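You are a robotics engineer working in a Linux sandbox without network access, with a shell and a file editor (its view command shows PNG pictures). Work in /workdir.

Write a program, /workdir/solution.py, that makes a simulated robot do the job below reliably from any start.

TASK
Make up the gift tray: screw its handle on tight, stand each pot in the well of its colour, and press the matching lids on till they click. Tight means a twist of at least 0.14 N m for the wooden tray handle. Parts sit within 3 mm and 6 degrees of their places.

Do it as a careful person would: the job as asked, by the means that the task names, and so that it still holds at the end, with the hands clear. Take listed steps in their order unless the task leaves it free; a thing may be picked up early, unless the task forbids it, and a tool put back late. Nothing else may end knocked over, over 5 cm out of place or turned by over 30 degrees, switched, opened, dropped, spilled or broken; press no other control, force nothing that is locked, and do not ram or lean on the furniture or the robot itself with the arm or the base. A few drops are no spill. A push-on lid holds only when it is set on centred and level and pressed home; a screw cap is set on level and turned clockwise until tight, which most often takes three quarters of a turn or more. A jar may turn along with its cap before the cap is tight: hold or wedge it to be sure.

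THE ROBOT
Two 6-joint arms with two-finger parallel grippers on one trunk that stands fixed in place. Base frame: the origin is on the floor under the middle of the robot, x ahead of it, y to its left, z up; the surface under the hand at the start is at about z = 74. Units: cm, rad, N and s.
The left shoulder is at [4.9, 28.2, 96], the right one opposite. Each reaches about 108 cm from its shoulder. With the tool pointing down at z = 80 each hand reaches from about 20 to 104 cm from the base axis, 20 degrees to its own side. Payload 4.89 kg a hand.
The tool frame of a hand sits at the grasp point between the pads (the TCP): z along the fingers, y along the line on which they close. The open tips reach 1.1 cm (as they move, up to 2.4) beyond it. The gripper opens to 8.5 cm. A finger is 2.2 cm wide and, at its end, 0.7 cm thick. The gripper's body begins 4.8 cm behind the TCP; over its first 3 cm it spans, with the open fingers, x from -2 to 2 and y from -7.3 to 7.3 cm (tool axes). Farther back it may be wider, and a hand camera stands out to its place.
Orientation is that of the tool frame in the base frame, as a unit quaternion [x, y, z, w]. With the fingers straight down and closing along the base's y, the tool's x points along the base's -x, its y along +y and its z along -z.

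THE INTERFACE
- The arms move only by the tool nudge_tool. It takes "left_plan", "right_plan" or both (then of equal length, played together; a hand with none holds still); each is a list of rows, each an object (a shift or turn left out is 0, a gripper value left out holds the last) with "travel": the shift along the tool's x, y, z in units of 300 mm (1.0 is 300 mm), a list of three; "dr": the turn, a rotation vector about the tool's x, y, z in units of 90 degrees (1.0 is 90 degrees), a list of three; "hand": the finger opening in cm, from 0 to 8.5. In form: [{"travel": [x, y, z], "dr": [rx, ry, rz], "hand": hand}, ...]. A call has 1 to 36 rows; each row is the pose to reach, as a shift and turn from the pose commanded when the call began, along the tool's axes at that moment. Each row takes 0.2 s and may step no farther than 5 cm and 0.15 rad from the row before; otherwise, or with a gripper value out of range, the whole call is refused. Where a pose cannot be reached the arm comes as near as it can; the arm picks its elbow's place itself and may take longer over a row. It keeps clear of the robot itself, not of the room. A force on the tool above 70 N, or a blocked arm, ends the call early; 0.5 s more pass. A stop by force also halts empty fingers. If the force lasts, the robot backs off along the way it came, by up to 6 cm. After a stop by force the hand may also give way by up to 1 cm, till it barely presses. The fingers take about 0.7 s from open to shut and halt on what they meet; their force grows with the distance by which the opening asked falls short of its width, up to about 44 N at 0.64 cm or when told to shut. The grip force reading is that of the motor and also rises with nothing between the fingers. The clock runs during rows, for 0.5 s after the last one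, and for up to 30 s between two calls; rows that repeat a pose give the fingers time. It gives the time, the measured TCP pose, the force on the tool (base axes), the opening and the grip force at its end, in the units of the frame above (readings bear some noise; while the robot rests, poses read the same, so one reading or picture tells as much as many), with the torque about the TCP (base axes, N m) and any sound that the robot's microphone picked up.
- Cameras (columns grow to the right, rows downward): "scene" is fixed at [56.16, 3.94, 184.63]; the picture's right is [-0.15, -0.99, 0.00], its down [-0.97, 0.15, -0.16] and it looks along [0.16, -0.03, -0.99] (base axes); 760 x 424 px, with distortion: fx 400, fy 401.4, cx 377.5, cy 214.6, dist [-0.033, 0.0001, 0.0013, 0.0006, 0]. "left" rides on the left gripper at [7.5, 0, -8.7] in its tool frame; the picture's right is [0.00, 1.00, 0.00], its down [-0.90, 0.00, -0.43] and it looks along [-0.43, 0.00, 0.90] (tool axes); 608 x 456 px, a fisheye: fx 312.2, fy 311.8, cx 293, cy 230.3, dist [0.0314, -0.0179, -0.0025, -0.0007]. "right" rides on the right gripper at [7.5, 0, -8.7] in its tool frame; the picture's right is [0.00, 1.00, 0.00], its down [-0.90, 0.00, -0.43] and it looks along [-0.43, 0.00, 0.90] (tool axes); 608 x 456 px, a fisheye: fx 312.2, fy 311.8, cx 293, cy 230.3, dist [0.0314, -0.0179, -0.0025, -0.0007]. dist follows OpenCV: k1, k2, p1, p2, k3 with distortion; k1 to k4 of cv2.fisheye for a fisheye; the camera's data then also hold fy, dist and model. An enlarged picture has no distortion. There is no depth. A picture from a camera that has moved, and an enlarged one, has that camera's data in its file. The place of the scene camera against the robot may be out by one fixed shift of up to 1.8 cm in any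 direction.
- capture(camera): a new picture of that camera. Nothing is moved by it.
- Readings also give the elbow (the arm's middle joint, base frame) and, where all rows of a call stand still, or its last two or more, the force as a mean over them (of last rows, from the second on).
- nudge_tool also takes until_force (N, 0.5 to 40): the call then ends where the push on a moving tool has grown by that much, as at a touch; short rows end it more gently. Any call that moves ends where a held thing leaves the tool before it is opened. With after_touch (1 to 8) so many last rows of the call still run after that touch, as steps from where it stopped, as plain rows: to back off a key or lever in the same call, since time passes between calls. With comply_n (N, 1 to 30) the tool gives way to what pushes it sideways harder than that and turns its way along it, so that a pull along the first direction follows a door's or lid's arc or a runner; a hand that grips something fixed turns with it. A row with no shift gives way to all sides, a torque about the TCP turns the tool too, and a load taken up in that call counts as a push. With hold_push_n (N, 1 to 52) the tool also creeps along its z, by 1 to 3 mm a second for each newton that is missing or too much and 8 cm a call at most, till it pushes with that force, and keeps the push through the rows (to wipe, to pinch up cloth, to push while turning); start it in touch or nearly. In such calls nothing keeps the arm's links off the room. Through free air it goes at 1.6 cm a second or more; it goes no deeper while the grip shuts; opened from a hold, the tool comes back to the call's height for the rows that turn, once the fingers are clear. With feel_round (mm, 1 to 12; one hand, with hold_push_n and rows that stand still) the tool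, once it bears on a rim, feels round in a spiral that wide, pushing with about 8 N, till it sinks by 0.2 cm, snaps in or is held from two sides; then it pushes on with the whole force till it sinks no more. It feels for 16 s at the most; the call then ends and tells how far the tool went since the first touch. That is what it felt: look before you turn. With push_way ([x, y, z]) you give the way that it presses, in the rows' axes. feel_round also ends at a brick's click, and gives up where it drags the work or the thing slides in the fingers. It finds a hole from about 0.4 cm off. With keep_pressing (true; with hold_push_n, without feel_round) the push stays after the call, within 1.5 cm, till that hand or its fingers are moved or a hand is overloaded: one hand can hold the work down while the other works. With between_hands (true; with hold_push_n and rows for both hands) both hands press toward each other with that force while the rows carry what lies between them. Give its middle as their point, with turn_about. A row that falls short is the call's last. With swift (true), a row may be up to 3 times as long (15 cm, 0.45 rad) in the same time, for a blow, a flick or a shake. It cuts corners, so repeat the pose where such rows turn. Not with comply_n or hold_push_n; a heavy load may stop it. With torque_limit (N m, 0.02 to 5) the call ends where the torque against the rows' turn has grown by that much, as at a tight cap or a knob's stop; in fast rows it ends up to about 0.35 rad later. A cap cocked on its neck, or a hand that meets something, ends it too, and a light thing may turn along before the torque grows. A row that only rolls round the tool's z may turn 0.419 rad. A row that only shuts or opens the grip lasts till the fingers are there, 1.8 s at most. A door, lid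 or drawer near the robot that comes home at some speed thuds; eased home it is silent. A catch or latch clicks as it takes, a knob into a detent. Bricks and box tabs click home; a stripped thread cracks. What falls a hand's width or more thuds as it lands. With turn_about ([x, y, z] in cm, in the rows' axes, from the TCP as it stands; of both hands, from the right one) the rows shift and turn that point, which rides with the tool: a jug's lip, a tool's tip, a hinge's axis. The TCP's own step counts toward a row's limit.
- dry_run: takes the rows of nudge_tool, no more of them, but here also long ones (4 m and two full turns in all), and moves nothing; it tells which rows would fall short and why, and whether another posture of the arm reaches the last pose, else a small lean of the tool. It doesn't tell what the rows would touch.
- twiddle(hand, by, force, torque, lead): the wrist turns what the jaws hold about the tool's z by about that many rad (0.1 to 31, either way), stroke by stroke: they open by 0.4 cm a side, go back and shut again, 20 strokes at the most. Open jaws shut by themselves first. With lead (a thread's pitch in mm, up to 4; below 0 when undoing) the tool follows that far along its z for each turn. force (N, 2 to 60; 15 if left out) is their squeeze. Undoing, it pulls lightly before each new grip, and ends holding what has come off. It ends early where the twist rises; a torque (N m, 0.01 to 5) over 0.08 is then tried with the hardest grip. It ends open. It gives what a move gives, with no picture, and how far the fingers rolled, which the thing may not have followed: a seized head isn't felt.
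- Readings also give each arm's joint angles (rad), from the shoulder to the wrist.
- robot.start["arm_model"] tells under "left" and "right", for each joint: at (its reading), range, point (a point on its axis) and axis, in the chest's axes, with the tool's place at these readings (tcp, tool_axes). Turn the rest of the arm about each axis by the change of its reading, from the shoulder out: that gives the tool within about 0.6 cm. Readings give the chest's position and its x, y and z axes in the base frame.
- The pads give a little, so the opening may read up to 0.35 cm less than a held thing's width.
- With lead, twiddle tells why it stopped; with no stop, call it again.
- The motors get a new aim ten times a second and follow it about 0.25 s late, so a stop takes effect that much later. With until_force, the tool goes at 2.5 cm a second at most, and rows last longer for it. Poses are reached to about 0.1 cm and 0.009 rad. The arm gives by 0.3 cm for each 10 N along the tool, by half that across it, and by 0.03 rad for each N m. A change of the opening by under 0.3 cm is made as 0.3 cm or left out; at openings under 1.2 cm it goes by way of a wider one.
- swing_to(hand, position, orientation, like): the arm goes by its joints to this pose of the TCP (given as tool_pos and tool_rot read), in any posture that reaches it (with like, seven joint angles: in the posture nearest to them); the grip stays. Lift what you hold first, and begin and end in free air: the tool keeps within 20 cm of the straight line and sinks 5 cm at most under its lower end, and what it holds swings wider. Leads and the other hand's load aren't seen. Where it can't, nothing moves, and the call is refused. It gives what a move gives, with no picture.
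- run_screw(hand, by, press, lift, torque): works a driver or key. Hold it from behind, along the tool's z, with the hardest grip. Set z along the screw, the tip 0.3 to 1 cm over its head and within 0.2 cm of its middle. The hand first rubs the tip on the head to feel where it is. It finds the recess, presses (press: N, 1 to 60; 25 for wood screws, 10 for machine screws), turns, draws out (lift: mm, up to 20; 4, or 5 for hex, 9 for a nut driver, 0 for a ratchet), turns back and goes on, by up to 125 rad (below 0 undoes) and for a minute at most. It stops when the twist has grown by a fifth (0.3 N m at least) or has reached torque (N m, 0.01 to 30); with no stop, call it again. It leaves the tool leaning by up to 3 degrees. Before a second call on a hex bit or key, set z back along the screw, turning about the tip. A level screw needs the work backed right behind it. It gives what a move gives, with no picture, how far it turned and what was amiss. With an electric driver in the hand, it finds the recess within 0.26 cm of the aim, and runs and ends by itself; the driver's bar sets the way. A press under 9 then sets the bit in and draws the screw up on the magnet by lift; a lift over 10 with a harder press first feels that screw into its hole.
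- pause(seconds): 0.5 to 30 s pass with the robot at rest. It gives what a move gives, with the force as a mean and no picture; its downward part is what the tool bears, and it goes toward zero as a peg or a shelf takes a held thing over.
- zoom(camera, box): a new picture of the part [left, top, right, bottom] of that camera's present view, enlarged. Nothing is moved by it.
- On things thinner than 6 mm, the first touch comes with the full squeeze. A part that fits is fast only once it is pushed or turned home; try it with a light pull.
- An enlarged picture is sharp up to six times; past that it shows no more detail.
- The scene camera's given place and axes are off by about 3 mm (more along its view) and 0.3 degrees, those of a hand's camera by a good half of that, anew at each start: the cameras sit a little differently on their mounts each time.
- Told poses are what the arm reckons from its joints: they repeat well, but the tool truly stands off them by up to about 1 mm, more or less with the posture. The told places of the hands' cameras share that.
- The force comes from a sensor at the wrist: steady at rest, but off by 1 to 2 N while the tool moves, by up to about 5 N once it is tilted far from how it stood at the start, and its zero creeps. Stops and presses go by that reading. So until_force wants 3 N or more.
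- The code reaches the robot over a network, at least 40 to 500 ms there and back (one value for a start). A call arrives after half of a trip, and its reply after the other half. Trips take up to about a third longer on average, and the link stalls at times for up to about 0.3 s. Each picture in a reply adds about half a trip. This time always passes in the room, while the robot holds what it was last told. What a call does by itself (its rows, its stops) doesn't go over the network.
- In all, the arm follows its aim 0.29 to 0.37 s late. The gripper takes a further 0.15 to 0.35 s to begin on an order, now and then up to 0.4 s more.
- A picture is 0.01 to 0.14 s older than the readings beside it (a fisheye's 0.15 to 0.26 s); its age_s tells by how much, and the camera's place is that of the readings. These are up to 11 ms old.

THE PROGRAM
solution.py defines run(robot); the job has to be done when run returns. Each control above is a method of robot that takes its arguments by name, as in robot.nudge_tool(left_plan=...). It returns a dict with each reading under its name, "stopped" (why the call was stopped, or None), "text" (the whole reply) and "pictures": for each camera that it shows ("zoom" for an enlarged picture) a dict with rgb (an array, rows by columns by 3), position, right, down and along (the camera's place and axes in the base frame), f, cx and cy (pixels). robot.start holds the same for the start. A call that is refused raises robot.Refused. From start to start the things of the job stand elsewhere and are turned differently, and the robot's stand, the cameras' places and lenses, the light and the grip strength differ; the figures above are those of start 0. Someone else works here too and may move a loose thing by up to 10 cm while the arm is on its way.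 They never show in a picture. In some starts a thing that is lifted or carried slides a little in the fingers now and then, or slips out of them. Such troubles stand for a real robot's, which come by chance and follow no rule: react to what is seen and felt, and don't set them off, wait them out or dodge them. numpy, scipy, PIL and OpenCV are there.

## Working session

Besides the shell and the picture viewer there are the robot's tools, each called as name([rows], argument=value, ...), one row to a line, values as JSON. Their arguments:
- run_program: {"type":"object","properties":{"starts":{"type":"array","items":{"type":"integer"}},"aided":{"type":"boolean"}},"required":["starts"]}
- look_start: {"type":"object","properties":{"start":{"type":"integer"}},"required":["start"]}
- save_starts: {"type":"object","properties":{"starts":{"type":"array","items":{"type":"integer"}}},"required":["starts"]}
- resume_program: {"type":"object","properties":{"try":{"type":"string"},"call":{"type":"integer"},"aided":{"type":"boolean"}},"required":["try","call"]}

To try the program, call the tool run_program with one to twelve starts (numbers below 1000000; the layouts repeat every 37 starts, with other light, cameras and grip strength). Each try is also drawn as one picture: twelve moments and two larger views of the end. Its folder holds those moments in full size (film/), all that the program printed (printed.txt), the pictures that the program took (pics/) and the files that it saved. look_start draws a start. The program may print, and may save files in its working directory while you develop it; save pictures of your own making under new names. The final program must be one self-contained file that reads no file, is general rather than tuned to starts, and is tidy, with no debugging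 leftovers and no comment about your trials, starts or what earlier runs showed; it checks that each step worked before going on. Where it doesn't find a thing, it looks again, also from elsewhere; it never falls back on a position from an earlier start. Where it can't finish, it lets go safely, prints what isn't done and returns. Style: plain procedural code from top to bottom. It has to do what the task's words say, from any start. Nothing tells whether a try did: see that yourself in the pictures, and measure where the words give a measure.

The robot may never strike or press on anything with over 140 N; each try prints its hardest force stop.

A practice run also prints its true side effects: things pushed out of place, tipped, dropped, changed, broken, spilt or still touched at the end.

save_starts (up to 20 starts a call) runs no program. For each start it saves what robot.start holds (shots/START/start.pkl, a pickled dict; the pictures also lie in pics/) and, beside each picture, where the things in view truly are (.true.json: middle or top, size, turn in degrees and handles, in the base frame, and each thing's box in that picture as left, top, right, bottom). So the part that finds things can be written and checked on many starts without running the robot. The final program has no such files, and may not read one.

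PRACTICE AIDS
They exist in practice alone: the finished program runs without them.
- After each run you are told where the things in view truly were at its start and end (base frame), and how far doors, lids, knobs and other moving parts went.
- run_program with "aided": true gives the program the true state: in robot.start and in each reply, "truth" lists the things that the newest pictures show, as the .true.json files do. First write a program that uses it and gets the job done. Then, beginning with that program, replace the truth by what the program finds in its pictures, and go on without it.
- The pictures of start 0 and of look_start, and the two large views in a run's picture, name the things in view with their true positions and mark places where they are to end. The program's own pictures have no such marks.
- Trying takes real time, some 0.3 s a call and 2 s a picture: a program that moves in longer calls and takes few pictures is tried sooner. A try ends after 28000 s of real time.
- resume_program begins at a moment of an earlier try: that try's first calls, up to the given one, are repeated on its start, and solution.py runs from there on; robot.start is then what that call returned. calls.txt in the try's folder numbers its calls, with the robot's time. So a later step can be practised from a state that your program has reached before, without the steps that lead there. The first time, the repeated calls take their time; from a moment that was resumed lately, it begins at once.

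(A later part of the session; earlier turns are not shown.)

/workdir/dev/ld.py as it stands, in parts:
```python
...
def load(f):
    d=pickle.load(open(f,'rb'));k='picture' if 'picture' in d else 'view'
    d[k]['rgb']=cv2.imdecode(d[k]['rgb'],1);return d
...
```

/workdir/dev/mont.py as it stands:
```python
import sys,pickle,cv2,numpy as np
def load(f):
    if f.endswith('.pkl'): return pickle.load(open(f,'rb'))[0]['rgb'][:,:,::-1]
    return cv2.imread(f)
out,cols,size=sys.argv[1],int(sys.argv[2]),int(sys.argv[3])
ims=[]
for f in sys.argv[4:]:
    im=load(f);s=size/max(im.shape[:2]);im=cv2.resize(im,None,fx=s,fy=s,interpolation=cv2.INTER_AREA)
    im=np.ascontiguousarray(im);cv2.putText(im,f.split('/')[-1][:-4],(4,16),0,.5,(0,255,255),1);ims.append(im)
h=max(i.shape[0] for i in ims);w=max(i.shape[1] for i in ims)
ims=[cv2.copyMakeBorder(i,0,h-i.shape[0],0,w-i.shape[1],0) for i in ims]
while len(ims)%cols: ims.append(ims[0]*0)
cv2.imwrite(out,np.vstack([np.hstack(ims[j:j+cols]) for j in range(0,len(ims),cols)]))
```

```bash
cd /workdir; cat src/4_look.py; cat src/5_job.py
```

```text
# ---------------------------------------------------------------- looking

def corrected(picture, camera):
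    picture = posed(picture)
    return dict(picture, pose=shift(state['offset'][camera]) @ picture['pose'] @ state['error'][camera])


def look(side, *clouds):
    """An enlarged picture from a hand's camera that shows all these points."""
    lens = state['lens'][side]
    pixels = project(dict(lens, pose=tool(side) @ lens['mount']), np.vstack([c.reshape(-1, 3) for c in clouds]))
    size = np.array(lens['rgb'].shape[1::-1])
    low = np.clip(pixels.min(0) - 35, 0, size - 100)
    high = np.clip(pixels.max(0) + 35, low + 100, size)
    return corrected(act('zoom', camera=side, box=[int(v) for v in (*low, *high)])['pictures']['zoom'], side)


def whole(part, pose=None):
    return placed(things[part] if pose is None else pose, BODY[part[0]])


def read_view(view):
    if 'tray' not in things or state['tray lost']:
        state['tray lost'] = not find_tray(view)
    if 'tray' in things and 'table' not in things:
        find_furniture(view)
    if 'tray' in things:
        for kind in PROFILE:
            find_parts(view, kind)


def survey():
    """Finds the tray and all loose parts with the scene camera, and what that misses with the hands' cameras."""
    for side in SIDES:
        park(side)
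    for part in set(PARTS) - seated:
        things.pop(part, None)
    state['tray lost'] = True
    height, width = state['lens']['scene']['rgb'].shape[:2]
    boxes = [[x, y, x + width // 2 + 10, y + height // 2 + 10]
             for x in (0, width // 2 - 10) for y in (0, height // 2 - 10)]
    read_view(top_view([corrected(act('zoom', camera='scene', box=box)['pictures']['zoom'], 'scene') for box in boxes]))
    for side, x, y in (('left', 72, 25), ('right', 72, -28), ('left', 72, 0), ('left', 88, 32), ('right', 88, -35)):
        if not state['tray lost'] and all(part in things for part in PARTS):
            break
        set_fingers(side, 8.5)
        travel(side, shift([x, y, 102]) @ DOWN)
        read_view(top_view([corrected(act('capture', camera=side)['pictures'][side], side)]))
        park(side)
    if state['tray lost']:
        raise RuntimeError('the tray is not to be seen')


def sight_dots(side, yaw, way, lean):
    """Looks at the tray from one side, and gives the picture, the dots' pixels and which dots were seen."""
    outward = place(things['tray']) - arm_base(side)
    heading = np.arctan2(outward[1], outward[0])
    leaning = turn(turn(Z, heading + way)[:3, 1], -lean)
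    travel(side, shift(place(things['tray'])) @ leaning @ turn(Z, heading + yaw) @ DOWN @ shift([-3, 0, -13]))
    picture = look(side, placed(things['tray'], circle(6.5)))
    pose, score = match(picture, DOTS, things['tray'], level(2.8), [(Z, 0.1)], (0.3, 0.1))
    if score < 0.2:
        raise RuntimeError('the tray is not where it was')
    dots = [match(picture, DOT, pose @ shift(centre), level(0.4), steps=(0.08, 0.02, 0.005)) for centre in DOT_PLACES]
    return picture, np.array([project(picture, place(dot)) for dot, _ in dots]), np.array([s > 0.35 for _, s in dots])


def dot_errors(values, sightings):
    """The misfit of a camera's error (six values) and a tray's shift and turn (four values), in units of its noise."""
    dots = placed(shift(values[6:9]) @ things['tray'] @ turn(Z, values[9]), DOT_PLACES)
    errors = [values[:3] / 0.2, values[3:6] / 0.005]
    for picture, pixels, seen in sightings:
        picture = dict(picture, pose=picture['pose'] @ shift(values[:3]) @ turn(values[3:6]))
        errors.append((project(picture, dots) - pixels)[seen].ravel() / pixels_per_cm(picture, things['tray']) / 0.02)
    return np.concatenate(errors)


def calibrate(side):
    """Finds how a hand's camera truly sits, from views of the tray, and brings it into line with the other cameras."""
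    park(other(side))
    sightings = [sight_dots(side, *view)
                 for view in ((0, 0, 0), (1.5, 0, 0.45), (2.4, 1.2, 0.3), (-0.8, 0, 0.3), (-2.2, -1.2, 0.3))]
    fit = least_squares(dot_errors, np.zeros(10), args=[sightings], loss='soft_l1', x_scale='jac')
    if len(fit.fun) < 50 or np.median(abs(fit.fun)) > 1.5:
        raise RuntimeError('the views of the tray do not agree')
    state['error'][side] = shift(fit.x[:3]) @ turn(fit.x[3:6])
    slip = fit.x[6:9] * ([0, 0, 0] if state['calibrated'] else [1, 1, 0])
    for name in things:
        things[name] = shift(slip) @ things[name]
    set_tray(things['tray'] @ turn(Z, fit.x[9]))
    state['offset']['scene'] = state['offset']['scene'] + slip
    state['offset'][side] = slip - fit.x[6:9]
    state['calibrated'].add(side)


def hidden_by(picture, poses):
    mask = np.zeros(picture['rgb'].shape[:2], np.uint8)
    for part, pose in poses:
        mask |= shadow(picture, BODY[part[0]], pose)
    return cv2.dilate(mask, np.ones((7, 7), np.uint8))


def in_hand(side):
    return [(loads[side][0], tool(side) @ loads[side][1])] if side in loads else []


def see_tray(side, picture):
    hidden = hidden_by(picture, [(part, things[part]) for part in seated] + in_hand(side))
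    pose, score = match(picture, TRAY_NEAR, things['tray'], level(0.9), [(Z, 0.08)], hidden=hidden)
    if score < 0.28:
        raise RuntimeError('the tray is not where it was')
    set_tray(pose)


def see_part(side, picture, part, span):
    """Corrects the place of a part that rests at a known height."""
    turns = [(Z, 0.15)] if slant(things[part]) > 1 else []
    hidden = hidden_by(picture, in_hand(side))
    pose, score = match(picture, LOOKS[part[0]], things[part], level(span), turns, hidden=hidden)
    if score < 0.28:
        raise RuntimeError('the %s %s is not where it was' % part[::-1])
    things[part] = pose


def see_load(side, picture):
    """Corrects the pose of a held part if it has clearly slid or swung between the fingers."""
    part, held = loads[side]
    hand, shape = tool(side), LOOKS[part[0]]
    x, y, z = hand[:3, :3].T
    if part[0] == 'pot':
        squeezed = held[1, :3]
        shape = shape - (1 - (finger_gap(side) + 0.08) / 4.74) * np.multiply.outer(shape @ squeezed, squeezed)
    sliding = [(x, 0.9), (y, 0.1), (z, 1.2)]
    fits = [match(picture, shape, hand @ held, [(x, 0.05), (y, 0.1)], steps=(0.05, 0.015)),
            match(picture, shape, hand @ held, sliding),
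            match(picture, shape, hand @ held, sliding, [(y, 0.3)])]
    pose, score = fits[np.argmax([score - doubt for (_, score), doubt in zip(fits, (0, 0.09, 0.17))])]
    if score < 0.22:
        raise RuntimeError('the %s %s is not seen between the fingers' % part[::-1])
    loads[side] = part, np.linalg.inv(hand) @ pose

# ---------------------------------------------------------------- planning

def grasps(kind, last):
    """Tool poses in a part's own frame, each with a cost. Only some suit the last move, that to its seat."""
    tip, options = finger_reach(WIDTH[kind]), []
    if kind == 'handle':
        tilts = (-55, -45, -65) if last else (-90, -70, -110, -55, 110, 125, 135, -45, 90)
        for rank, tilt in enumerate(np.radians(tilts)):
            for bite in (0.85, 0.3):
                grasp = shift(8.55 * Z) @ DOWN @ turn(Y, tilt) @ shift((bite - tip) * Z)
                options.append((grasp, 0.1 * rank + 2 * (bite < 0.5)))
        return options
    for tilt in np.radians((0, 8, -8, 15, -15, 22, -22, 30)):
        slope = np.sin(tilt)
        if kind == 'pot':
            grasp = shift(3.3 * Z) @ DOWN @ turn(Y, tilt) @ shift((1.25 - tip) * Z)
        else:
            height = 0.17 + (1.1 - 0.9 * abs(slope)) * abs(slope)
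            grasp = shift(height * Z) @ DOWN @ turn(Y, tilt) @ shift([0.9 * slope, 0, -tip])
        options.append((grasp, max(1.5 * tilt, -3 * tilt)))
    return options


def plan_move(part, source, target, last):
    """The cheapest way to take a part from one pose to another: its cost, the hand and the grasp."""
    best, gap = (np.inf, None, None), OPENING[part[0]]
    for side, (grasp, cost) in itertools.product(SIDES, grasps(part[0], last)):
        pick_cost, spin = best_pose(side, source @ SPINS @ grasp, gap, [part])
        if cost + pick_cost < best[0]:
            cost += pick_cost + best_pose(side, target @ SPINS @ grasp, gap, [part])[0]
            if cost < best[0]:
                best = cost, side, SPINS[spin] @ grasp
    return best


def free_spots(part):
    """Poses on the bare table for a part to wait in, the roomiest and nearest to both arms first."""
    kind = part[0]
    if kind == 'handle':
        stances = turn(Z, np.radians(np.arange(0, 360, 30))) @ shift([-5, 0, 1.5]) @ turn(Y, 1.559)
    else:
        stances = np.eye(4)[None]
    grid = [(x, y, 0) for x in np.arange(4, 40, 2) for y in np.arange(-40, 41, 2)]
    poses = (shift(place(things['table']) + grid)[:, None] @ stances).reshape(-1, 4, 4)
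    outline = BODY[kind][[0, len(BODY[kind]) // 2, -1], ::10].reshape(-1, 3)
    poses = poses[room_on_table(placed(poses, outline)).min(1) > 3]
    room = clearances(shift(-4 * Z) @ poses, outline, [part])[:, 1:].min(1)
    reach = np.max([np.linalg.norm(place(poses) - arm_base(side), axis=1) for side in SIDES], 0)
    order = np.argsort(np.maximum(reach - 85, 0) / 5 - np.minimum(room, 5))
    return poses[order[room[order] > 1.2]]


def plan_relay(part):
    """A way to a spot on the table from which the part can be taken on to its seat."""
    options = []
    for spot in free_spots(part)[:150]:
        if all(apart(spot, tried) > 4 or spot[:3, 2] @ tried[:3, 2] < 0.9 for *_, tried in options):
            onward = plan_move(part, spot, seat(part), True)[0]
            cost, side, grasp = plan_move(part, things[part], spot, False) if onward < np.inf else (onward, None, None)
            options.append((cost + onward, side, grasp, spot))
            if sum(option[0] < np.inf for option in options) == 5:
                break
    return min(options, key=lambda option: option[0], default=(np.inf, None, None, None))


def fingertip(tilt):
    """The pose of a shut hand whose lowest edge rests on the origin."""
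    return DOWN @ turn(Y, tilt) @ shift([1.1 * np.sign(tilt), 0, -finger_reach(0)])


# ---------------------------------------------------------------- handling

def pick_up(side, part, grasp):
    kind = part[0]
    park(other(side))
    travel(side, things[part] @ grasp)
    set_fingers(side, OPENING[kind])
    see_part(side, look(side, whole(part)), part, 1.8)
    goal = things[part] @ grasp
    follow(side, [shift((place(tool(side))[2] - place(goal)[2]) * Z) @ goal])
    if (lower(side, goal, 0, 0.4) or 0) > 0.3:
        raise RuntimeError('the fingers met something above the %s %s' % part[::-1])
    see_part(side, look(side, whole(part)), part, 0.6)
    if apart(things[part] @ grasp, tool(side)) > 0.15:
        follow(side, [things[part] @ grasp], touch=4)
    set_fingers(side, SQUEEZE[kind])
    if not holds(side, kind):
        raise RuntimeError('the fingers missed the %s %s' % part[::-1])
    held = np.linalg.inv(tool(side)) @ things[part]
    loads[side] = part, shift(-held[1, 3] * Y) @ held
    seated.discard(part)


def target_of(part, spot):
    if spot is not None:
        return spot
    return things['pot', part[1]] @ shift((SEAT_HEIGHT['lid'] - SEAT_HEIGHT['pot']) * Z) if part[0] == 'lid' else seat(part)


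def pose_to_set_down(side, target):
    part, held = loads[side]
    poses = target @ SPINS @ np.linalg.inv(held)
    cost, spin = best_pose(side, poses, OPENING[part[0]], [part])
    if cost == np.inf:
        raise RuntimeError('there is no room to set down the %s %s' % part[::-1])
    return poses[spin]


def let_go(side):
    part, held = loads.pop(side)
    things[part] = tool(side) @ held
    set_fingers(side, OPENING[part[0]])
    if part == HANDLE:
        follow(side, [tool(side) @ shift(-4 * Z)])


def set_down(side, spot=None):
    """Sets the held part on a spot on the table, or else on its seat, and lets go once it has sunk all the way."""
    part = loads[side][0]
    kind = part[0]
    for ahead, aside in ((0, 0), (0.15, 0), (-0.15, 0), (0, 0.15), (0, -0.15), (0.3, 0), (-0.3, 0)):
        goal = pose_to_set_down(side, target_of(part, spot))
        travel(side, goal @ shift([-3.5, 0, -2.6]) if kind == 'lid' else shift(HOVER[kind] * Z) @ goal)
        load = whole(*in_hand(side)[0])
        if spot is not None:
            picture = look(side, load)
        elif kind == 'lid':
            picture = look(side, load, whole(('pot', part[1])))
        else:
            picture = look(side, load, whole(part, seat(part))[0], placed(things['tray'], DOTS))
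        see_load(side, picture)
        if spot is None and kind == 'lid':
            see_part(side, picture, ('pot', part[1]), 0.9)
        elif spot is None:
            see_tray(side, picture)
        goal = pose_to_set_down(side, target_of(part, spot))
        goal = shift(ahead * np.cross(Z, goal[:3, 1]) + aside * goal[:3, 1]) @ goal
        travel(side, shift(HOVER[kind] * Z) @ goal)
        height = lower(side, goal, 0.8, 1.8)
        if height is not None and height < (0.7 if kind == 'handle' else 0.45):
            let_go(side)
            return
    raise RuntimeError('the %s %s does not go down into its place' % part[::-1])


def check_seat(side, part):
    """Looks whether a part that was let go sits in its place."""
    target = target_of(part, None)
    travel(side, tool(side))
    picture = look(side, whole(part, target))
    pose, score = match(picture, LOOKS[part[0]], target, level(0.9) + [(Z, 0.3)])
    things[part] = shift((place(pose) - place(target)) * [1, 1, 0]) @ target
    if score < 0.28 or apart(pose, target) > (0.7 if part == HANDLE else 0.35):
        raise RuntimeError('the %s %s does not sit in its place' % part[::-1])
    seated.add(part)


def bring(part):
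    """Takes a part to its seat, by way of a spot on the table where no one grasp serves both ends."""
    for _ in range(3):
        cost, side, grasp = plan_move(part, things[part], seat(part), True)
        spot = None
        if cost > 12:
            relay = plan_relay(part)
            if relay[0] < cost:
                cost, side, grasp, spot = relay
        if cost == np.inf:
            break
        pick_up(side, part, grasp)
        set_down(side, spot)
        if spot is None:
            check_seat(side, part)
            return
        things[part] = spot
    raise RuntimeError('there is no way to bring the %s %s to its place' % part[::-1])


def screw_tight():
    """One hand holds the tray down by its rim while the other screws the handle home."""
    rim = things['tray'] @ turn(Z, np.radians(np.arange(22.5, 360, 45))) @ shift(11.3 * X) @ turn(Z, np.pi)
    over_knob = shift(9.5 * Z) @ SPINS @ DOWN
    options = []
    for side in SIDES:
        holds_ = rim[(rim[:, 1, 3] - things['tray'][1, 3]) * SIDES[side] < -3] @ fingertip(np.radians(-30))
        hold_cost, k = best_pose(other(side), shift(0.5 * Z) @ holds_, 0)
        cost, spin = best_pose(side, things['tray'] @ over_knob, OPENING['handle'], [HANDLE])
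        options.append((cost + hold_cost / 4, side, holds_[k], over_knob[spin]))
    cost, side, hold, grasp = min(options, key=lambda option: option[0])
    if cost == np.inf:
        raise RuntimeError('the handle is out of reach')
    holder = other(side)
    park(side)
    set_fingers(holder, 0)
    travel(holder, hold)
    height = lower(holder, hold, 0.8, 0.8)
    if height is None or height > 0.6:
        raise RuntimeError('the rim of the tray is not where it was')
    press(holder, 20)
    set_fingers(side, OPENING['handle'] + 0.6)
    travel(side, shift(4.5 * Z) @ things['tray'] @ grasp)
    see_tray(side, look(side, placed(things['tray'], TRAY_NEAR)))
    goal = things['tray'] @ grasp
    follow(side, [shift(4.5 * Z) @ goal])
    if lower(side, goal, 0, 0.2) is not None:
        raise RuntimeError('the fingers met something above the handle')
    stops = 0
    for _ in range(8):
        reply = act('twiddle', hand=side, by=12, force=15, torque=0.25, lead=0.8)
        stops = stops + 1 if 'torque asked' in str(reply['stopped']) else 0
        if stops == 2:
            break
    set_fingers(side, OPENING['handle'] + 0.6)
    follow(side, [shift(5 * Z) @ tool(side)])
    park(side)
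    follow(holder, [shift(5 * Z) @ tool(holder)])
    if stops < 2:
        raise RuntimeError('the handle does not get tight')


def press_home(part):
    """Presses on the middle of a lid with the shut fingers, harder and harder, until it clicks."""
    top = things[part] @ shift(PROFILE['lid'][-1, 0] * Z)
    options = []
    for side, tilt in itertools.product(SIDES, np.radians((0, 10, -10, 20, -20, 30))):
        poses = top @ SPINS @ fingertip(tilt)
        cost, spin = best_pose(side, poses, 0, [part, ('pot', part[1])])
        options.append((cost + 2 * abs(tilt) + apart(tool(side), top) / 10, side, poses[spin]))
    cost, side, goal = min(options, key=lambda option: option[0])
    if cost == np.inf:
        raise RuntimeError('the %s lid is out of reach' % part[1])
    park(other(side))
    set_fingers(side, 0)
    travel(side, goal)
    height = lower(side, goal, 0.8, 0.6)
    for force in (12, 20, 30, 40, 52):
        if state['clicks'] == 0 and height is not None and height < 0.6:
            press(side, force)
    follow(side, [shift(3 * Z) @ tool(side)])
    if state['clicks'] == 0:
        seated.discard(part)
        raise RuntimeError('the %s lid does not click' % part[1])


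def fit_part(part):
    if part not in things:
        raise RuntimeError('the %s %s is not to be seen' % part[::-1])
    state['clicks'] = 0
    if part not in seated:
        bring(part)
    if part == HANDLE:
        screw_tight()
    elif part[0] == 'lid' and state['clicks'] == 0:
        press_home(part)
    done.add(part)


def clear_hands():
    """Sets down whatever is still held, opens the fingers and takes both arms away."""
    for side in SIDES:
        if side in loads:
            part, held = loads[side]
            for spot in free_spots(part)[:200]:
                if best_pose(side, spot @ SPINS @ np.linalg.inv(held), OPENING[part[0]], [part])[0] < np.inf:
                    set_down(side, spot)
                    break
        if finger_gap(side) < OPENING['pot'] - 0.3:
            set_fingers(side, OPENING['pot'])
        park(side)


def run(robot):
    for record in (state, things, loads, seated, done):
        record.clear()
    cameras = ('scene', *SIDES)
    state.update(robot=robot, reading=robot.start, clicks=0, calibrated=set(),
                 offset={camera: ORIGIN for camera in cameras}, error={camera: np.eye(4) for camera in cameras},
                 lens={camera: posed(robot.start['pictures'][camera]) for camera in cameras})
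    for side in SIDES:
        state['lens'][side]['mount'] = np.linalg.inv(tool(side)) @ state['lens'][side]['pose']
    surveyed = False
    for part in PARTS:
        for _ in range(5):
            if part in done or part[0] == 'lid' and ('pot', part[1]) not in done:
                break
            try:
                if not surveyed:
                    clear_hands()
                    survey()
                    surveyed = True
                for side in SIDES:
                    if side not in state['calibrated']:
                        calibrate(side)
                fit_part(part)
            except (RuntimeError, robot.Refused) as trouble:
                print('Trying again:', trouble)
                surveyed = False
    clear_hands()
    undone = ['%s %s' % part[::-1] for part in PARTS if part not in done]
    print('Not done: ' + ', '.join(undone) if undone else 'The gift tray is made up.')
```

```bash
cd /workdir; cat dev/debug.py; cat dev/exp7.py; cat dev/ld.py; cat dev/sv.py; cat dev/build.sh; nproc; free -g; ls runs
```

```text
# ======== development logging (not part of the final program)
import pickle as _pk, time as _tm, sys as _sys, traceback as _tb
_log = open('log.txt', 'w'); _n = [0, 0]; _t0 = _tm.time()
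def _say(*a):
    print(*a, file=_log); _log.flush()
def _fmt(p):
    return '%s z%s' % (np.round(place(p), 2).tolist(), np.round(p[:3, 2], 3).tolist())
_act = act
def act(control, **k):
    r = _act(control, **k); _n[0] += 1
    side = k.get('hand') or k.get('camera') or ('left' if 'left_plan' in k else 'right')
    if control in ('zoom', 'capture'):
        pic = list(r['pictures'].values())[0]; pic['n'] = _n[0]
        if 'truth' in r: pic['truth'] = r['truth']
        return r
    who = [f.name for f in _tb.extract_stack()[-5:-1]]
    _say('  #%d' % _n[0], r['time_s'], '/'.join(who[-3:]), side, r[side + '_tool_pos'], 'F', r[side + '_contact_force'], 'gap', r[side + '_finger_gap'], r[side + '_gripper_force'],
         r.get('heard', ''), r.get('fingers rolled', ''), (r['stopped'] or '')[:110])
    return r
_match = match
def match(picture, shape, pose, *a, **k):
    t = _tm.time(); out, score = _match(picture, shape, pose, *a, **k)
    who = _sys._getframe(1).f_code.co_name
    if 'n' in picture and shape is not DOT:
        _say('  match #%d' % picture['n'], who, 'score %.2f' % score, _fmt(out), 'moved', np.round(place(out) - place(pose), 2).tolist(), '%.1fs' % (_tm.time() - t))
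        im = np.ascontiguousarray((255 * (picture['rgb'][:, :, ::-1] / 255.) ** .7).astype(np.uint8))
        pts = contour(picture, shape, out)[0]
        if len(pts):
            for u in project(picture, placed(out, pts)):
                cv2.circle(im, tuple(np.round(np.clip(u, -999, 9999) * 8).astype(int).tolist()), 10, (0, 255, 255), -1, cv2.LINE_AA, 3)
        _n[1] += 1
        cv2.imwrite('m%04d_%03d_%s.jpg' % (picture['n'], _n[1], who), im)
        _pk.dump(dict(picture=dict(picture, rgb=cv2.imencode('.png', picture['rgb'])[1]), pose=pose, out=out, score=score, things=dict(things), loads=dict(loads), seated=set(seated),
                      tools={s: tool(s) for s in SIDES}), open('m%04d_%03d_%s.pk' % (picture['n'], _n[1], who), 'wb'))
    return out, score
_read_view = read_view
def read_view(view):
    before = dict(things); _read_view(view)
    im = (255 * (np.clip(view['rgb'][:, :, ::-1], 0, 255) / 255.) ** .7).astype(np.uint8).copy()
    for n, p in things.items():
        sh = {'tray': TRAY, 'table': TABLE, 'card': CARD}.get(n) if isinstance(n, str) else LOOKS[n[0]]
        pts = contour(view, sh, p)[0][::3]
        if len(pts):
            for u in project(view, placed(p, pts)): cv2.circle(im, tuple(np.round(u * 8).astype(int).tolist()), 6, (0, 255, 255), -1, cv2.LINE_AA, 3)
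        if not isinstance(n, str) and n not in seated: cv2.putText(im, n[1], tuple((project(view, place(p)) + [-15, 38]).astype(int).tolist()), 0, .6, (255, 0, 255), 2)
    cv2.imwrite('view%04d.jpg' % _n[0], im)
    _pk.dump(dict(view=dict(view, edges=None, rgb=cv2.imencode('.png', np.clip(view['rgb'] + .5, 0, 255).astype(np.uint8))[1]), before=before, things=dict(things), seated=set(seated), state={k: v for k, v in state.items() if k in ('wells', 'palette')}), open('view%04d.pk' % _n[0], 'wb'))
    _say('VIEW #%d' % _n[0], 'missing', [p for p in PARTS if p not in things], {k: [round(s, 2) for _, s in state.get(('dbg', k), [])] for k in PROFILE})
def _wrap(name):
    f = globals()[name]
    def g(*a, **k):
        _say(name.upper(), *[x for x in a if isinstance(x, (str, tuple))], 'real %.0f' % (_tm.time() - _t0))
        try:
            return f(*a, **k)
        except Exception as e:
            if not hasattr(e, 'said'):
                e.said = 1; _say('TROUBLE #%d in' % _n[0], name, repr(e))
            raise
    globals()[name] = g
for _name in ('survey', 'calibrate', 'fit_part', 'pick_up', 'set_down', 'check_seat', 'screw_tight', 'press_home', 'clear_hands', 'plan_relay'):
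    _wrap(_name)
_fit_part = fit_part
def fit_part(part):
    st = {k: v for k, v in state.items() if k != 'robot' and not isinstance(k, tuple)}
    st['reading'] = {k: v for k, v in st['reading'].items() if k != 'pictures'}
    st['lens'] = {k: dict(v, rgb=np.broadcast_to(np.uint8(0), v['rgb'].shape).copy()[..., :1]) for k, v in st['lens'].items()}
    import gzip; _pk.dump((st, things, seated, done), gzip.open('snap%04d_%s_%s.gz' % (_n[0], *part), 'wb'))
    _fit_part(part)
def _restore(robot, path):
    import gzip, glob
    path = glob.glob(path)[0]
    st, th, se, do = _pk.load(gzip.open(path)); state.update(st, robot=robot); things.update(th); seated.update(se); done.update(do)
    _n[0] = int(path.split('snap')[-1][:4])
_plan_move = plan_move
def plan_move(part, source, target, last):
    r = _plan_move(part, source, target, last)
    if _sys._getframe(1).f_code.co_name == 'bring':
        _say('  plan', part, 'cost %.1f' % r[0], r[1], None if r[2] is None else 'tilt %.0f' % np.degrees(np.arctan2(r[2][2, 0], -r[2][2, 2])))
    return r
_run = run
def run(robot):
    _run(robot)
    _say('END real %.0f' % (_tm.time() - _t0), state['reading']['time_s'], state['offset'], {k: (np.round(place(v), 3), np.round(rotation_vector(v), 4)) for k, v in state['error'].items()})
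# drops on purpose, with pictures of how the parts land
def _views(point, tag):
    side = 'left' if point[1] > things['tray'][1, 3] else 'right'
    park(other(side)); set_fingers(side, 8.5)
    outward = point - arm_base(side); heading = np.arctan2(outward[1], outward[0]); pics = []
    for yaw, way, lean in ((0, 0, 0), (1.5, 0.9, 0.45), (-1.5, -0.9, 0.45)):
        leaning = turn(turn(Z, heading + way)[:3, 1], -lean)
        travel(side, shift(point) @ leaning @ turn(Z, heading + yaw) @ DOWN @ shift([-3, 0, -14]))
        pic = look(side, circle(7, point)); pics.append(dict(pic, rgb=cv2.imencode('.png', pic['rgb'])[1]))
    _pk.dump(dict(pics=pics, things=dict(things), seated=set(seated), point=point, state={k: state[k] for k in ('wells', 'palette')}), open('stray_%s.pk' % tag, 'wb'))
def _drop(part, r, a, z):
    cost, side, grasp = plan_move(part, things[part], seat(part), True)
    if cost == np.inf: return
    pick_up(side, part, grasp)
    k = state['wells'][part[1]]
    target = things['tray'] @ turn(Z, k * np.pi / 4 + a) @ shift([r, 0, z - 76])
    travel(side, pose_to_set_down(side, target))
    loads.pop(side); things[part] = target
    set_fingers(side, WIDTH[part[0]] + 0.5); follow(side, [shift(5 * Z) @ tool(side)])
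    return place(target) * [1, 1, 0] + 77 * Z
def _drops(kind, z, where):
    global CARRY_HEIGHT, OVERHEAD
    spots = []
    for colour, (r, a) in zip(COLOURS, where):
        try:
            point = _drop((kind, colour), r, a, z)
            if point is not None:
                _views(point, '%s_%s' % (kind, colour))
                t = [t for t in state['robot'].capture(camera='scene')['truth'] if colour in t['name'] and ('lid' in t['name']) == (kind == 'lid')]; _n[0] += 1
                _say('DROPPED', kind, colour, r, a, t)
                if t: things[kind, colour] = shift(np.array(t[0]['centre']) - [0, 0, 1.5 if kind == 'pot' else -0.5])
        except RuntimeError as e:
            _say('failed', e); clear_hands()
    clear_hands(); survey_once()
def survey_once():
    height, width = state['lens']['scene']['rgb'].shape[:2]
    boxes = [[x, y, x + width // 2 + 10, y + height // 2 + 10] for x in (0, width // 2 - 10) for y in (0, height // 2 - 10)]
    read_view(top_view([corrected(act('zoom', camera='scene', box=box)['pictures']['zoom'], 'scene') for box in boxes]))
_fit = fit_part
class _Stop(Exception): pass
def fit_part(part):
    if part == MODE:
        if part[0] == 'pot': _drops('pot', 77.2, [(14, 0), (12.6, 0), (11.5, 0), (10.5, 0), (9.5, 0), (13.2, 0.1), (8.5, 0.3), (7, 0)])
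        else: _drops('lid', 80.4, [(15.2, 0), (14.2, 0), (13.2, 0), (12.3, 0), (11.4, 0), (10.5, 0), (9.4, 0), (10, 0.39)])
        raise _Stop
    _fit(part)
_run2 = run
def run(robot):
    global MODE
    MODE = ('pot', 'purple') if robot.start['left_tool_pos'][0] * 100 % 2 < 1 else ('lid', 'purple')
    MODE = FORCE_MODE
    try: _run2(robot)
    except _Stop: pass
import sys,pickle,glob,time
exec(open('/workdir/dev/final.py').read())
np.set_printoptions(suppress=True,precision=3,linewidth=170)
def load(f):
    d=pickle.load(open(f,'rb'));k='picture' if 'picture' in d else 'view'
    d[k]['rgb']=cv2.imdecode(d[k]['rgb'],1);return d
def files(run,pat): return sorted(glob.glob(f'/workdir/runs/{run}/{pat}.pk'))
def draw(pic,items,size=None):
    im=np.ascontiguousarray((255*(pic['rgb'][:,:,::-1]/255.)**.7).astype(np.uint8))
    for (sh,p),c in zip(items,[(0,255,255),(255,0,255),(255,255,0)]*9):
        for u in project(pic,placed(p,contour(pic,sh,p)[0])): cv2.circle(im,tuple(np.round(np.clip(u,-999,9999)*8).astype(int).tolist()),7,c,-1,cv2.LINE_AA,3)
    return im
def montage(ims,cols,size,out='/workdir/tmp/a.png'):
    ims=[cv2.resize(i,None,fx=size/max(i.shape[:2]),fy=size/max(i.shape[:2]),interpolation=cv2.INTER_AREA) for i in ims]
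    h=max(i.shape[0] for i in ims);w=max(i.shape[1] for i in ims)
    ims=[cv2.copyMakeBorder(i,0,h-i.shape[0],0,w-i.shape[1],0) for i in ims]
    while len(ims)%cols: ims.append(ims[0]*0)
    cv2.imwrite(out,np.vstack([np.hstack(ims[j:j+cols]) for j in range(0,len(ims),cols)]))
exec(open('/workdir/dev/ld.py').read())
ims=[]
for f in sys.argv[3:]:
    d=pickle.load(open(f,'rb'))
    for p in d['pics']:
        im=cv2.imdecode(p['rgb'],1);ims.append(np.ascontiguousarray((255*(im[:,:,::-1]/255.)**.75).astype(np.uint8)))
print(ims[0].shape)
montage(ims,int(sys.argv[1]),int(sys.argv[2]))
#!/bin/sh
cd /workdir; cat src/[0-9]*.py > dev/final.py
if [ "$1" = final ]; then cp dev/final.py solution.py; else cat dev/final.py dev/debug.py > solution.py; fi
python3 -m py_compile solution.py && wc -l dev/final.py
2
               total        used        free      shared  buff/cache   available
Mem:               3           0           3           0           0           3
Swap:              0           0           0
002_start0
003_start0
004_start0
005_start0
006_start0
007_start0
008_start0
009_start0
010_start0
011_start0
012_start16
012_start2
012_start9
013_start0
014_start0
015_start1
015_start2
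015_start3
015_start4
016_start3
016_start5
017_start12
017_start6
017_start7
017_start8
018_start6
018_start9
```

```bash
cd /workdir; ls runs/018_start6/*.pk | grep stray; python3 dev/sv.py 3 600 runs/018_start6/stray_pot_purple.pk runs/018_start6/stray_pot_white.pk runs/018_start6/stray_pot_green.pk
```

```text
runs/018_start6/stray_pot_blue.pk
runs/018_start6/stray_pot_green.pk
runs/018_start6/stray_pot_orange.pk
runs/018_start6/stray_pot_purple.pk
runs/018_start6/stray_pot_red.pk
runs/018_start6/stray_pot_white.pk
(608, 608, 3)
```

View /workdir/tmp/a.png

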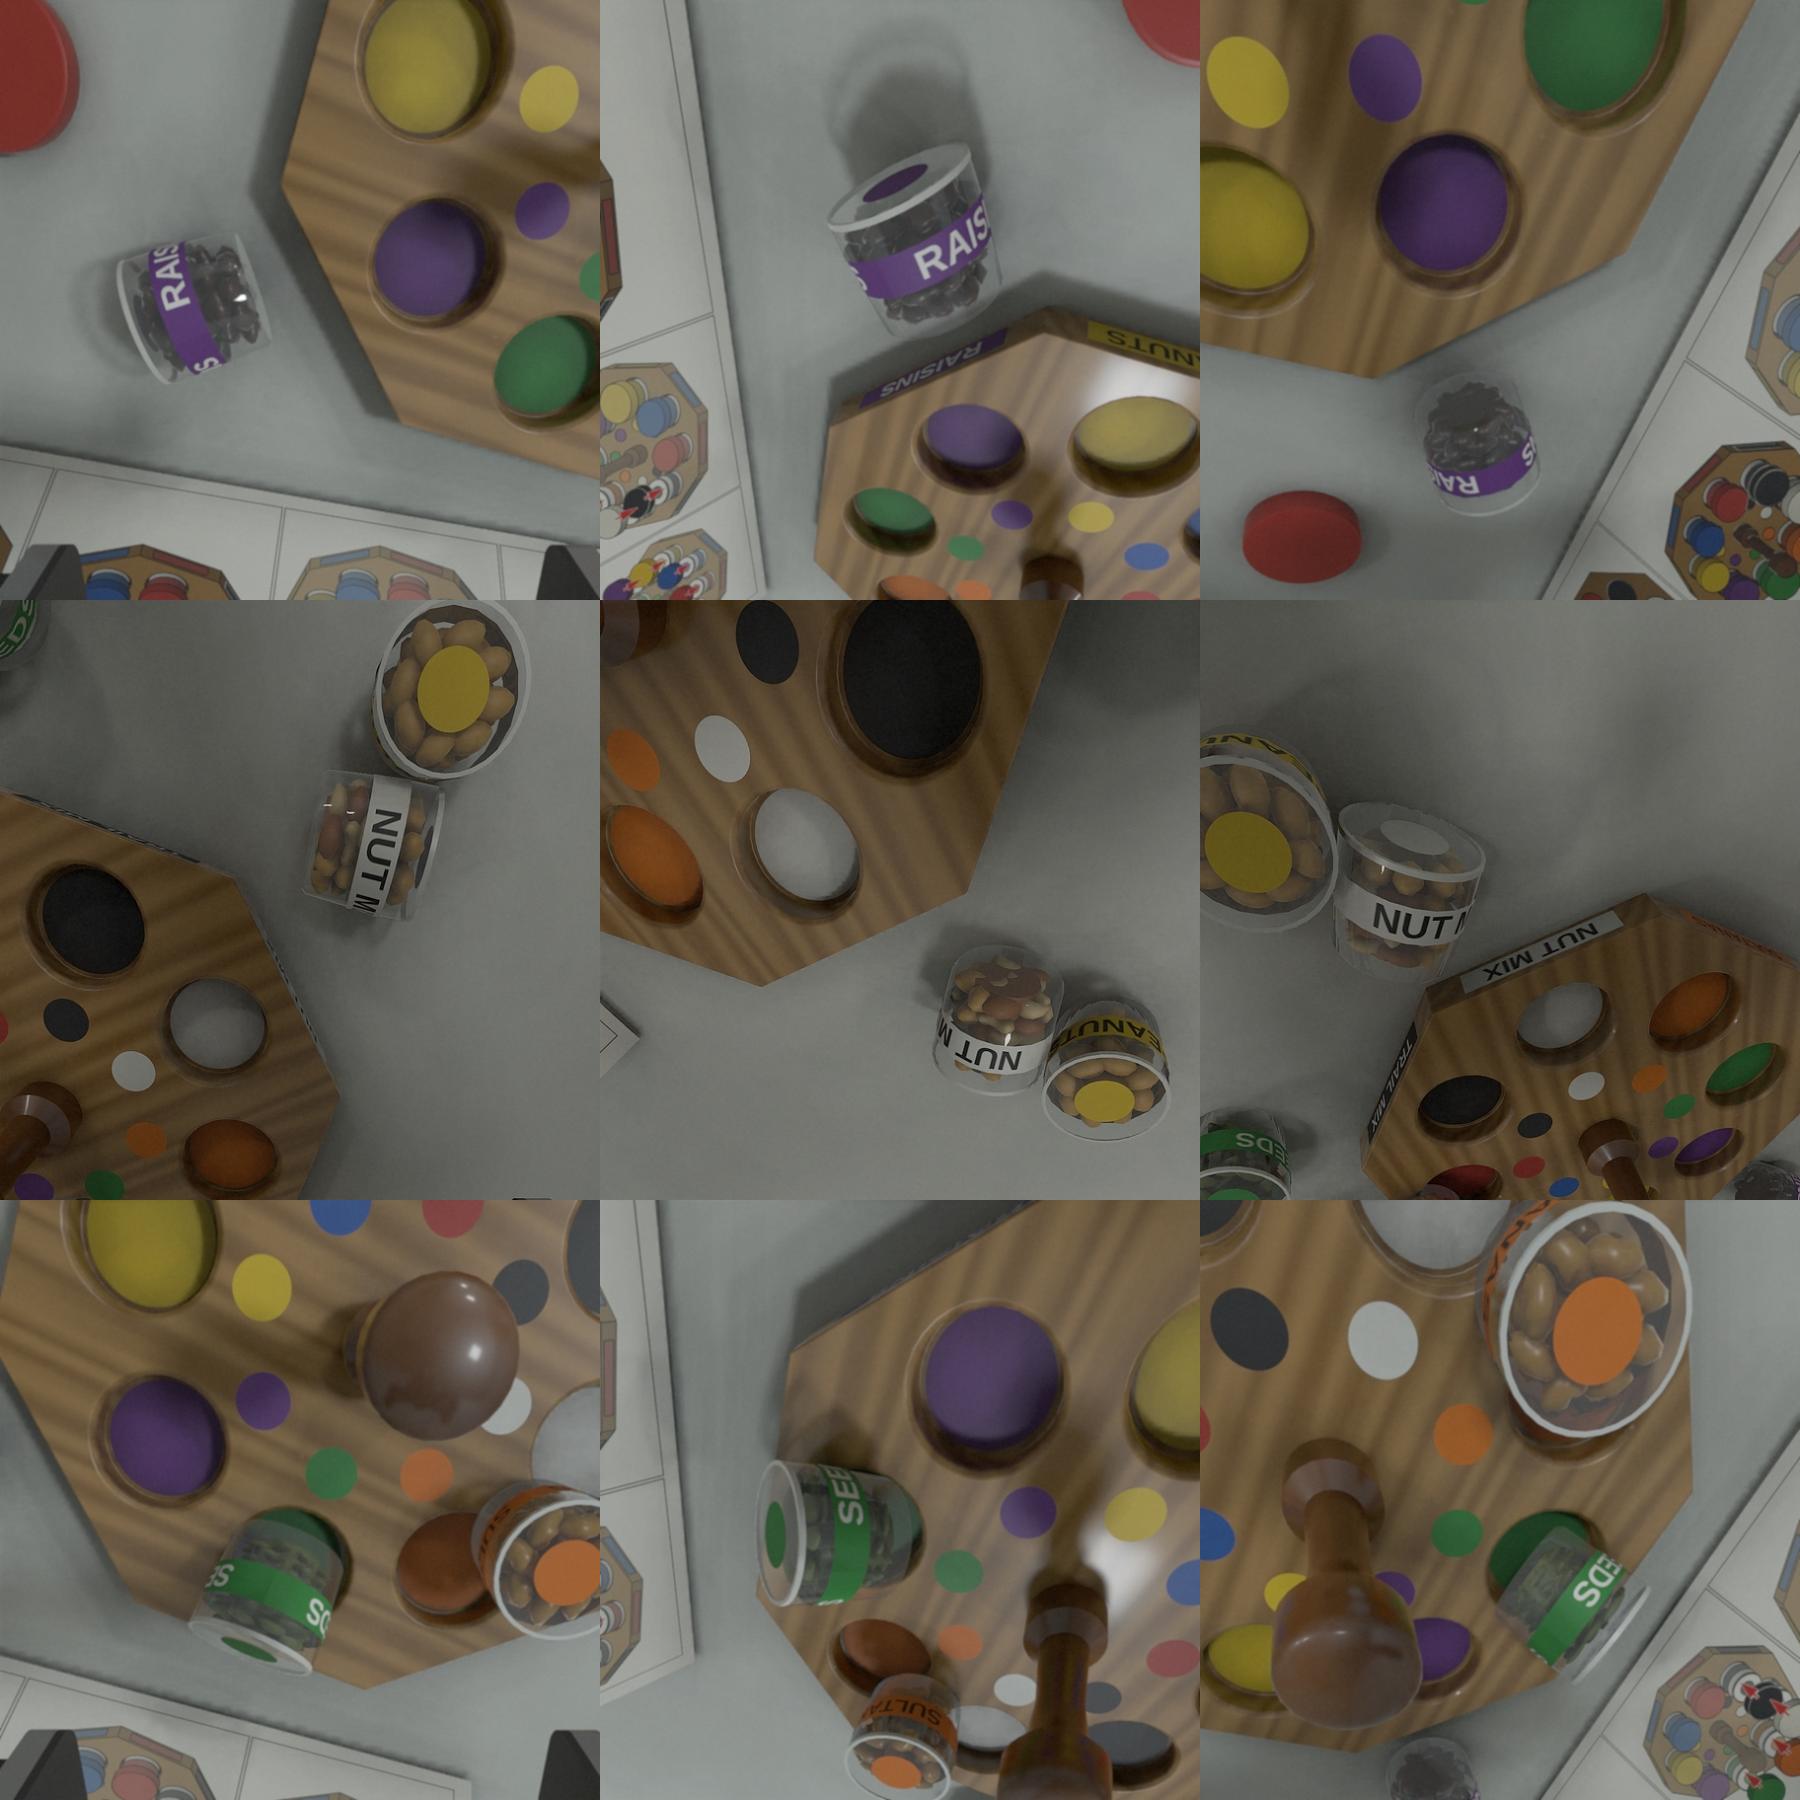

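```bash
cd /workdir; cat > dev/st0.py <<'EOF'
exec(open('/workdir/dev/ld.py').read())
for f in sorted(glob.glob('runs/018_start*/stray_*.pk')):
    d=pickle.load(open(f,'rb')); col=f.split('_')[-1][:-3]
    t=[t for t in d['pics'][0]['truth'] if col in t['name'] and 'lid' not in t['name']]
    print(f, d['point'], [{k:v for k,v in x.items() if k not in('box','handles')} for x in t][:1])
print([ (t['name']) for t in d['pics'][0]['truth']])
print({k:v for k,v in d['pics'][0].items() if k not in ('rgb','truth')})
EOF
python3 dev/st0.py | cut -c1-330; python3 dev/mont.py tmp/a.png 4 450 runs/015_start3/m0534*.jpg runs/015_start3/m0537*.jpg runs/015_start3/m0542*.jpg runs/015_start3/m0590*.jpg
```

```text
runs/018_start6/stray_pot_blue.pk [ 73.758 -16.109  77.   ] [{'name': 'blue band pot', 'centre': [73.8, -15.9, 78.1], 'size': [4.7, 4.7, 4.2], 'yaw': 71.0, 'tilt': 0, 'foot_top_z': [76.0, 80.2]}]
runs/018_start6/stray_pot_green.pk [89.038 -8.26  77.   ] [{'name': 'green band pot', 'centre': [91.3, -8.9, 77.5], 'size': [4.7, 4.7, 4.2], 'yaw': 14.0, 'tilt': 53, 'foot_top_z': [74.1, 81.0]}]
runs/018_start6/stray_pot_orange.pk [86.144 -0.686 77.   ] [{'name': 'orange band pot', 'centre': [85.8, -0.7, 78.1], 'size': [4.7, 4.7, 4.2], 'yaw': -131.0, 'tilt': 0, 'foot_top_z': [76.0, 80.2]}]
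runs/018_start6/stray_pot_purple.pk [ 91.753 -18.211  77.   ] [{'name': 'purple band pot', 'centre': [91.6, -22.4, 76.2], 'size': [4.7, 4.7, 4.2], 'yaw': -135.0, 'tilt': 87, 'foot_top_z': [73.3, 79.2]}]
runs/018_start6/stray_pot_red.pk [71.541 -7.935 77.   ] [{'name': 'red band pot', 'centre': [71.1, -7.7, 78.1], 'size': [4.7, 4.7, 4.2], 'yaw': 176.0, 'tilt': 0, 'foot_top_z': [76.0, 80.2]}]
runs/018_start6/stray_pot_white.pk [80.965  5.027 77.   ] [{'name': 'white band pot', 'centre': [78.4, 9.0, 76.2], 'size': [4.7, 4.7, 4.2], 'yaw': 144.0, 'tilt': 87, 'foot_top_z': [72.8, 79.6]}]
runs/018_start9/stray_pot_black.pk [73.677  5.398 77.   ] [{'name': 'black band pot', 'centre': [74.3, 4.5, 77.5], 'size': [4.7, 4.7, 4.2], 'yaw': 172.0, 'tilt': 33, 'foot_top_z': [74.2, 80.9]}]
runs/018_start9/stray_pot_blue.pk [72.167 -9.442 77.   ] [{'name': 'blue band pot', 'centre': [72.9, -10.5, 78.1], 'size': [4.7, 4.7, 4.2], 'yaw': -73.0, 'tilt': 0, 'foot_top_z': [76.0, 80.2]}]
runs/018_start9/stray_pot_orange.pk [84.365  6.13  77.   ] [{'name': 'orange band pot', 'centre': [84.3, 6.1, 78.1], 'size': [4.7, 4.7, 4.2], 'yaw': 55.0, 'tilt': 0, 'foot_top_z': [76.0, 80.2]}]
runs/018_start9/stray_pot_red.pk [69.851 -1.295 77.   ] [{'name': 'red band pot', 'centre': [69.7, -1.2, 78.1], 'size': [4.7, 4.7, 4.2], 'yaw': 123.0, 'tilt': 0, 'foot_top_z': [76.0, 80.2]}]
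runs/018_start9/stray_pot_white.pk [79.118 11.78  77.   ] [{'name': 'white band pot', 'centre': [77.5, 17.4, 76.2], 'size': [4.7, 4.7, 4.2], 'yaw': 5.0, 'tilt': 87, 'foot_top_z': [72.8, 79.6]}]
runs/018_start9/stray_pot_yellow.pk [ 80.27  -13.962  77.   ] [{'name': 'yellow band pot', 'centre': [81.9, -21.6, 76.2], 'size': [4.7, 4.7, 4.2], 'yaw': -169.0, 'tilt': 87, 'foot_top_z': [72.8, 79.6]}]
['wooden gift tray', 'red band pot', 'blue band pot', 'yellow band pot', 'purple band pot', 'green band pot', 'orange band pot', 'white band pot', 'black band pot', 'red pot lid', 'blue pot lid', 'yellow pot lid', 'purple pot lid', 'green pot lid', 'orange pot lid', 'white pot lid']
{'position': array([ 75.96, -15.85,  99.72]), 'right': array([-0.349,  0.937,  0.004]), 'down': array([0.849, 0.314, 0.426]), 'along': array([ 0.398,  0.152, -0.905]), 'f': 594.8, 'cx': 306.5, 'cy': 506.3, 'age_s': 0.198, 'n': 110, 'pose': array([[ -0.348,   0.849,   0.399,  75.94 ],
       [  0.937,   0.313,   0.152, -15.545],
       [  0.004,   0.427,  -0.904,  99.9  ],
       [  0.   ,   0.   ,   0.   ,   1.   ]])}
```

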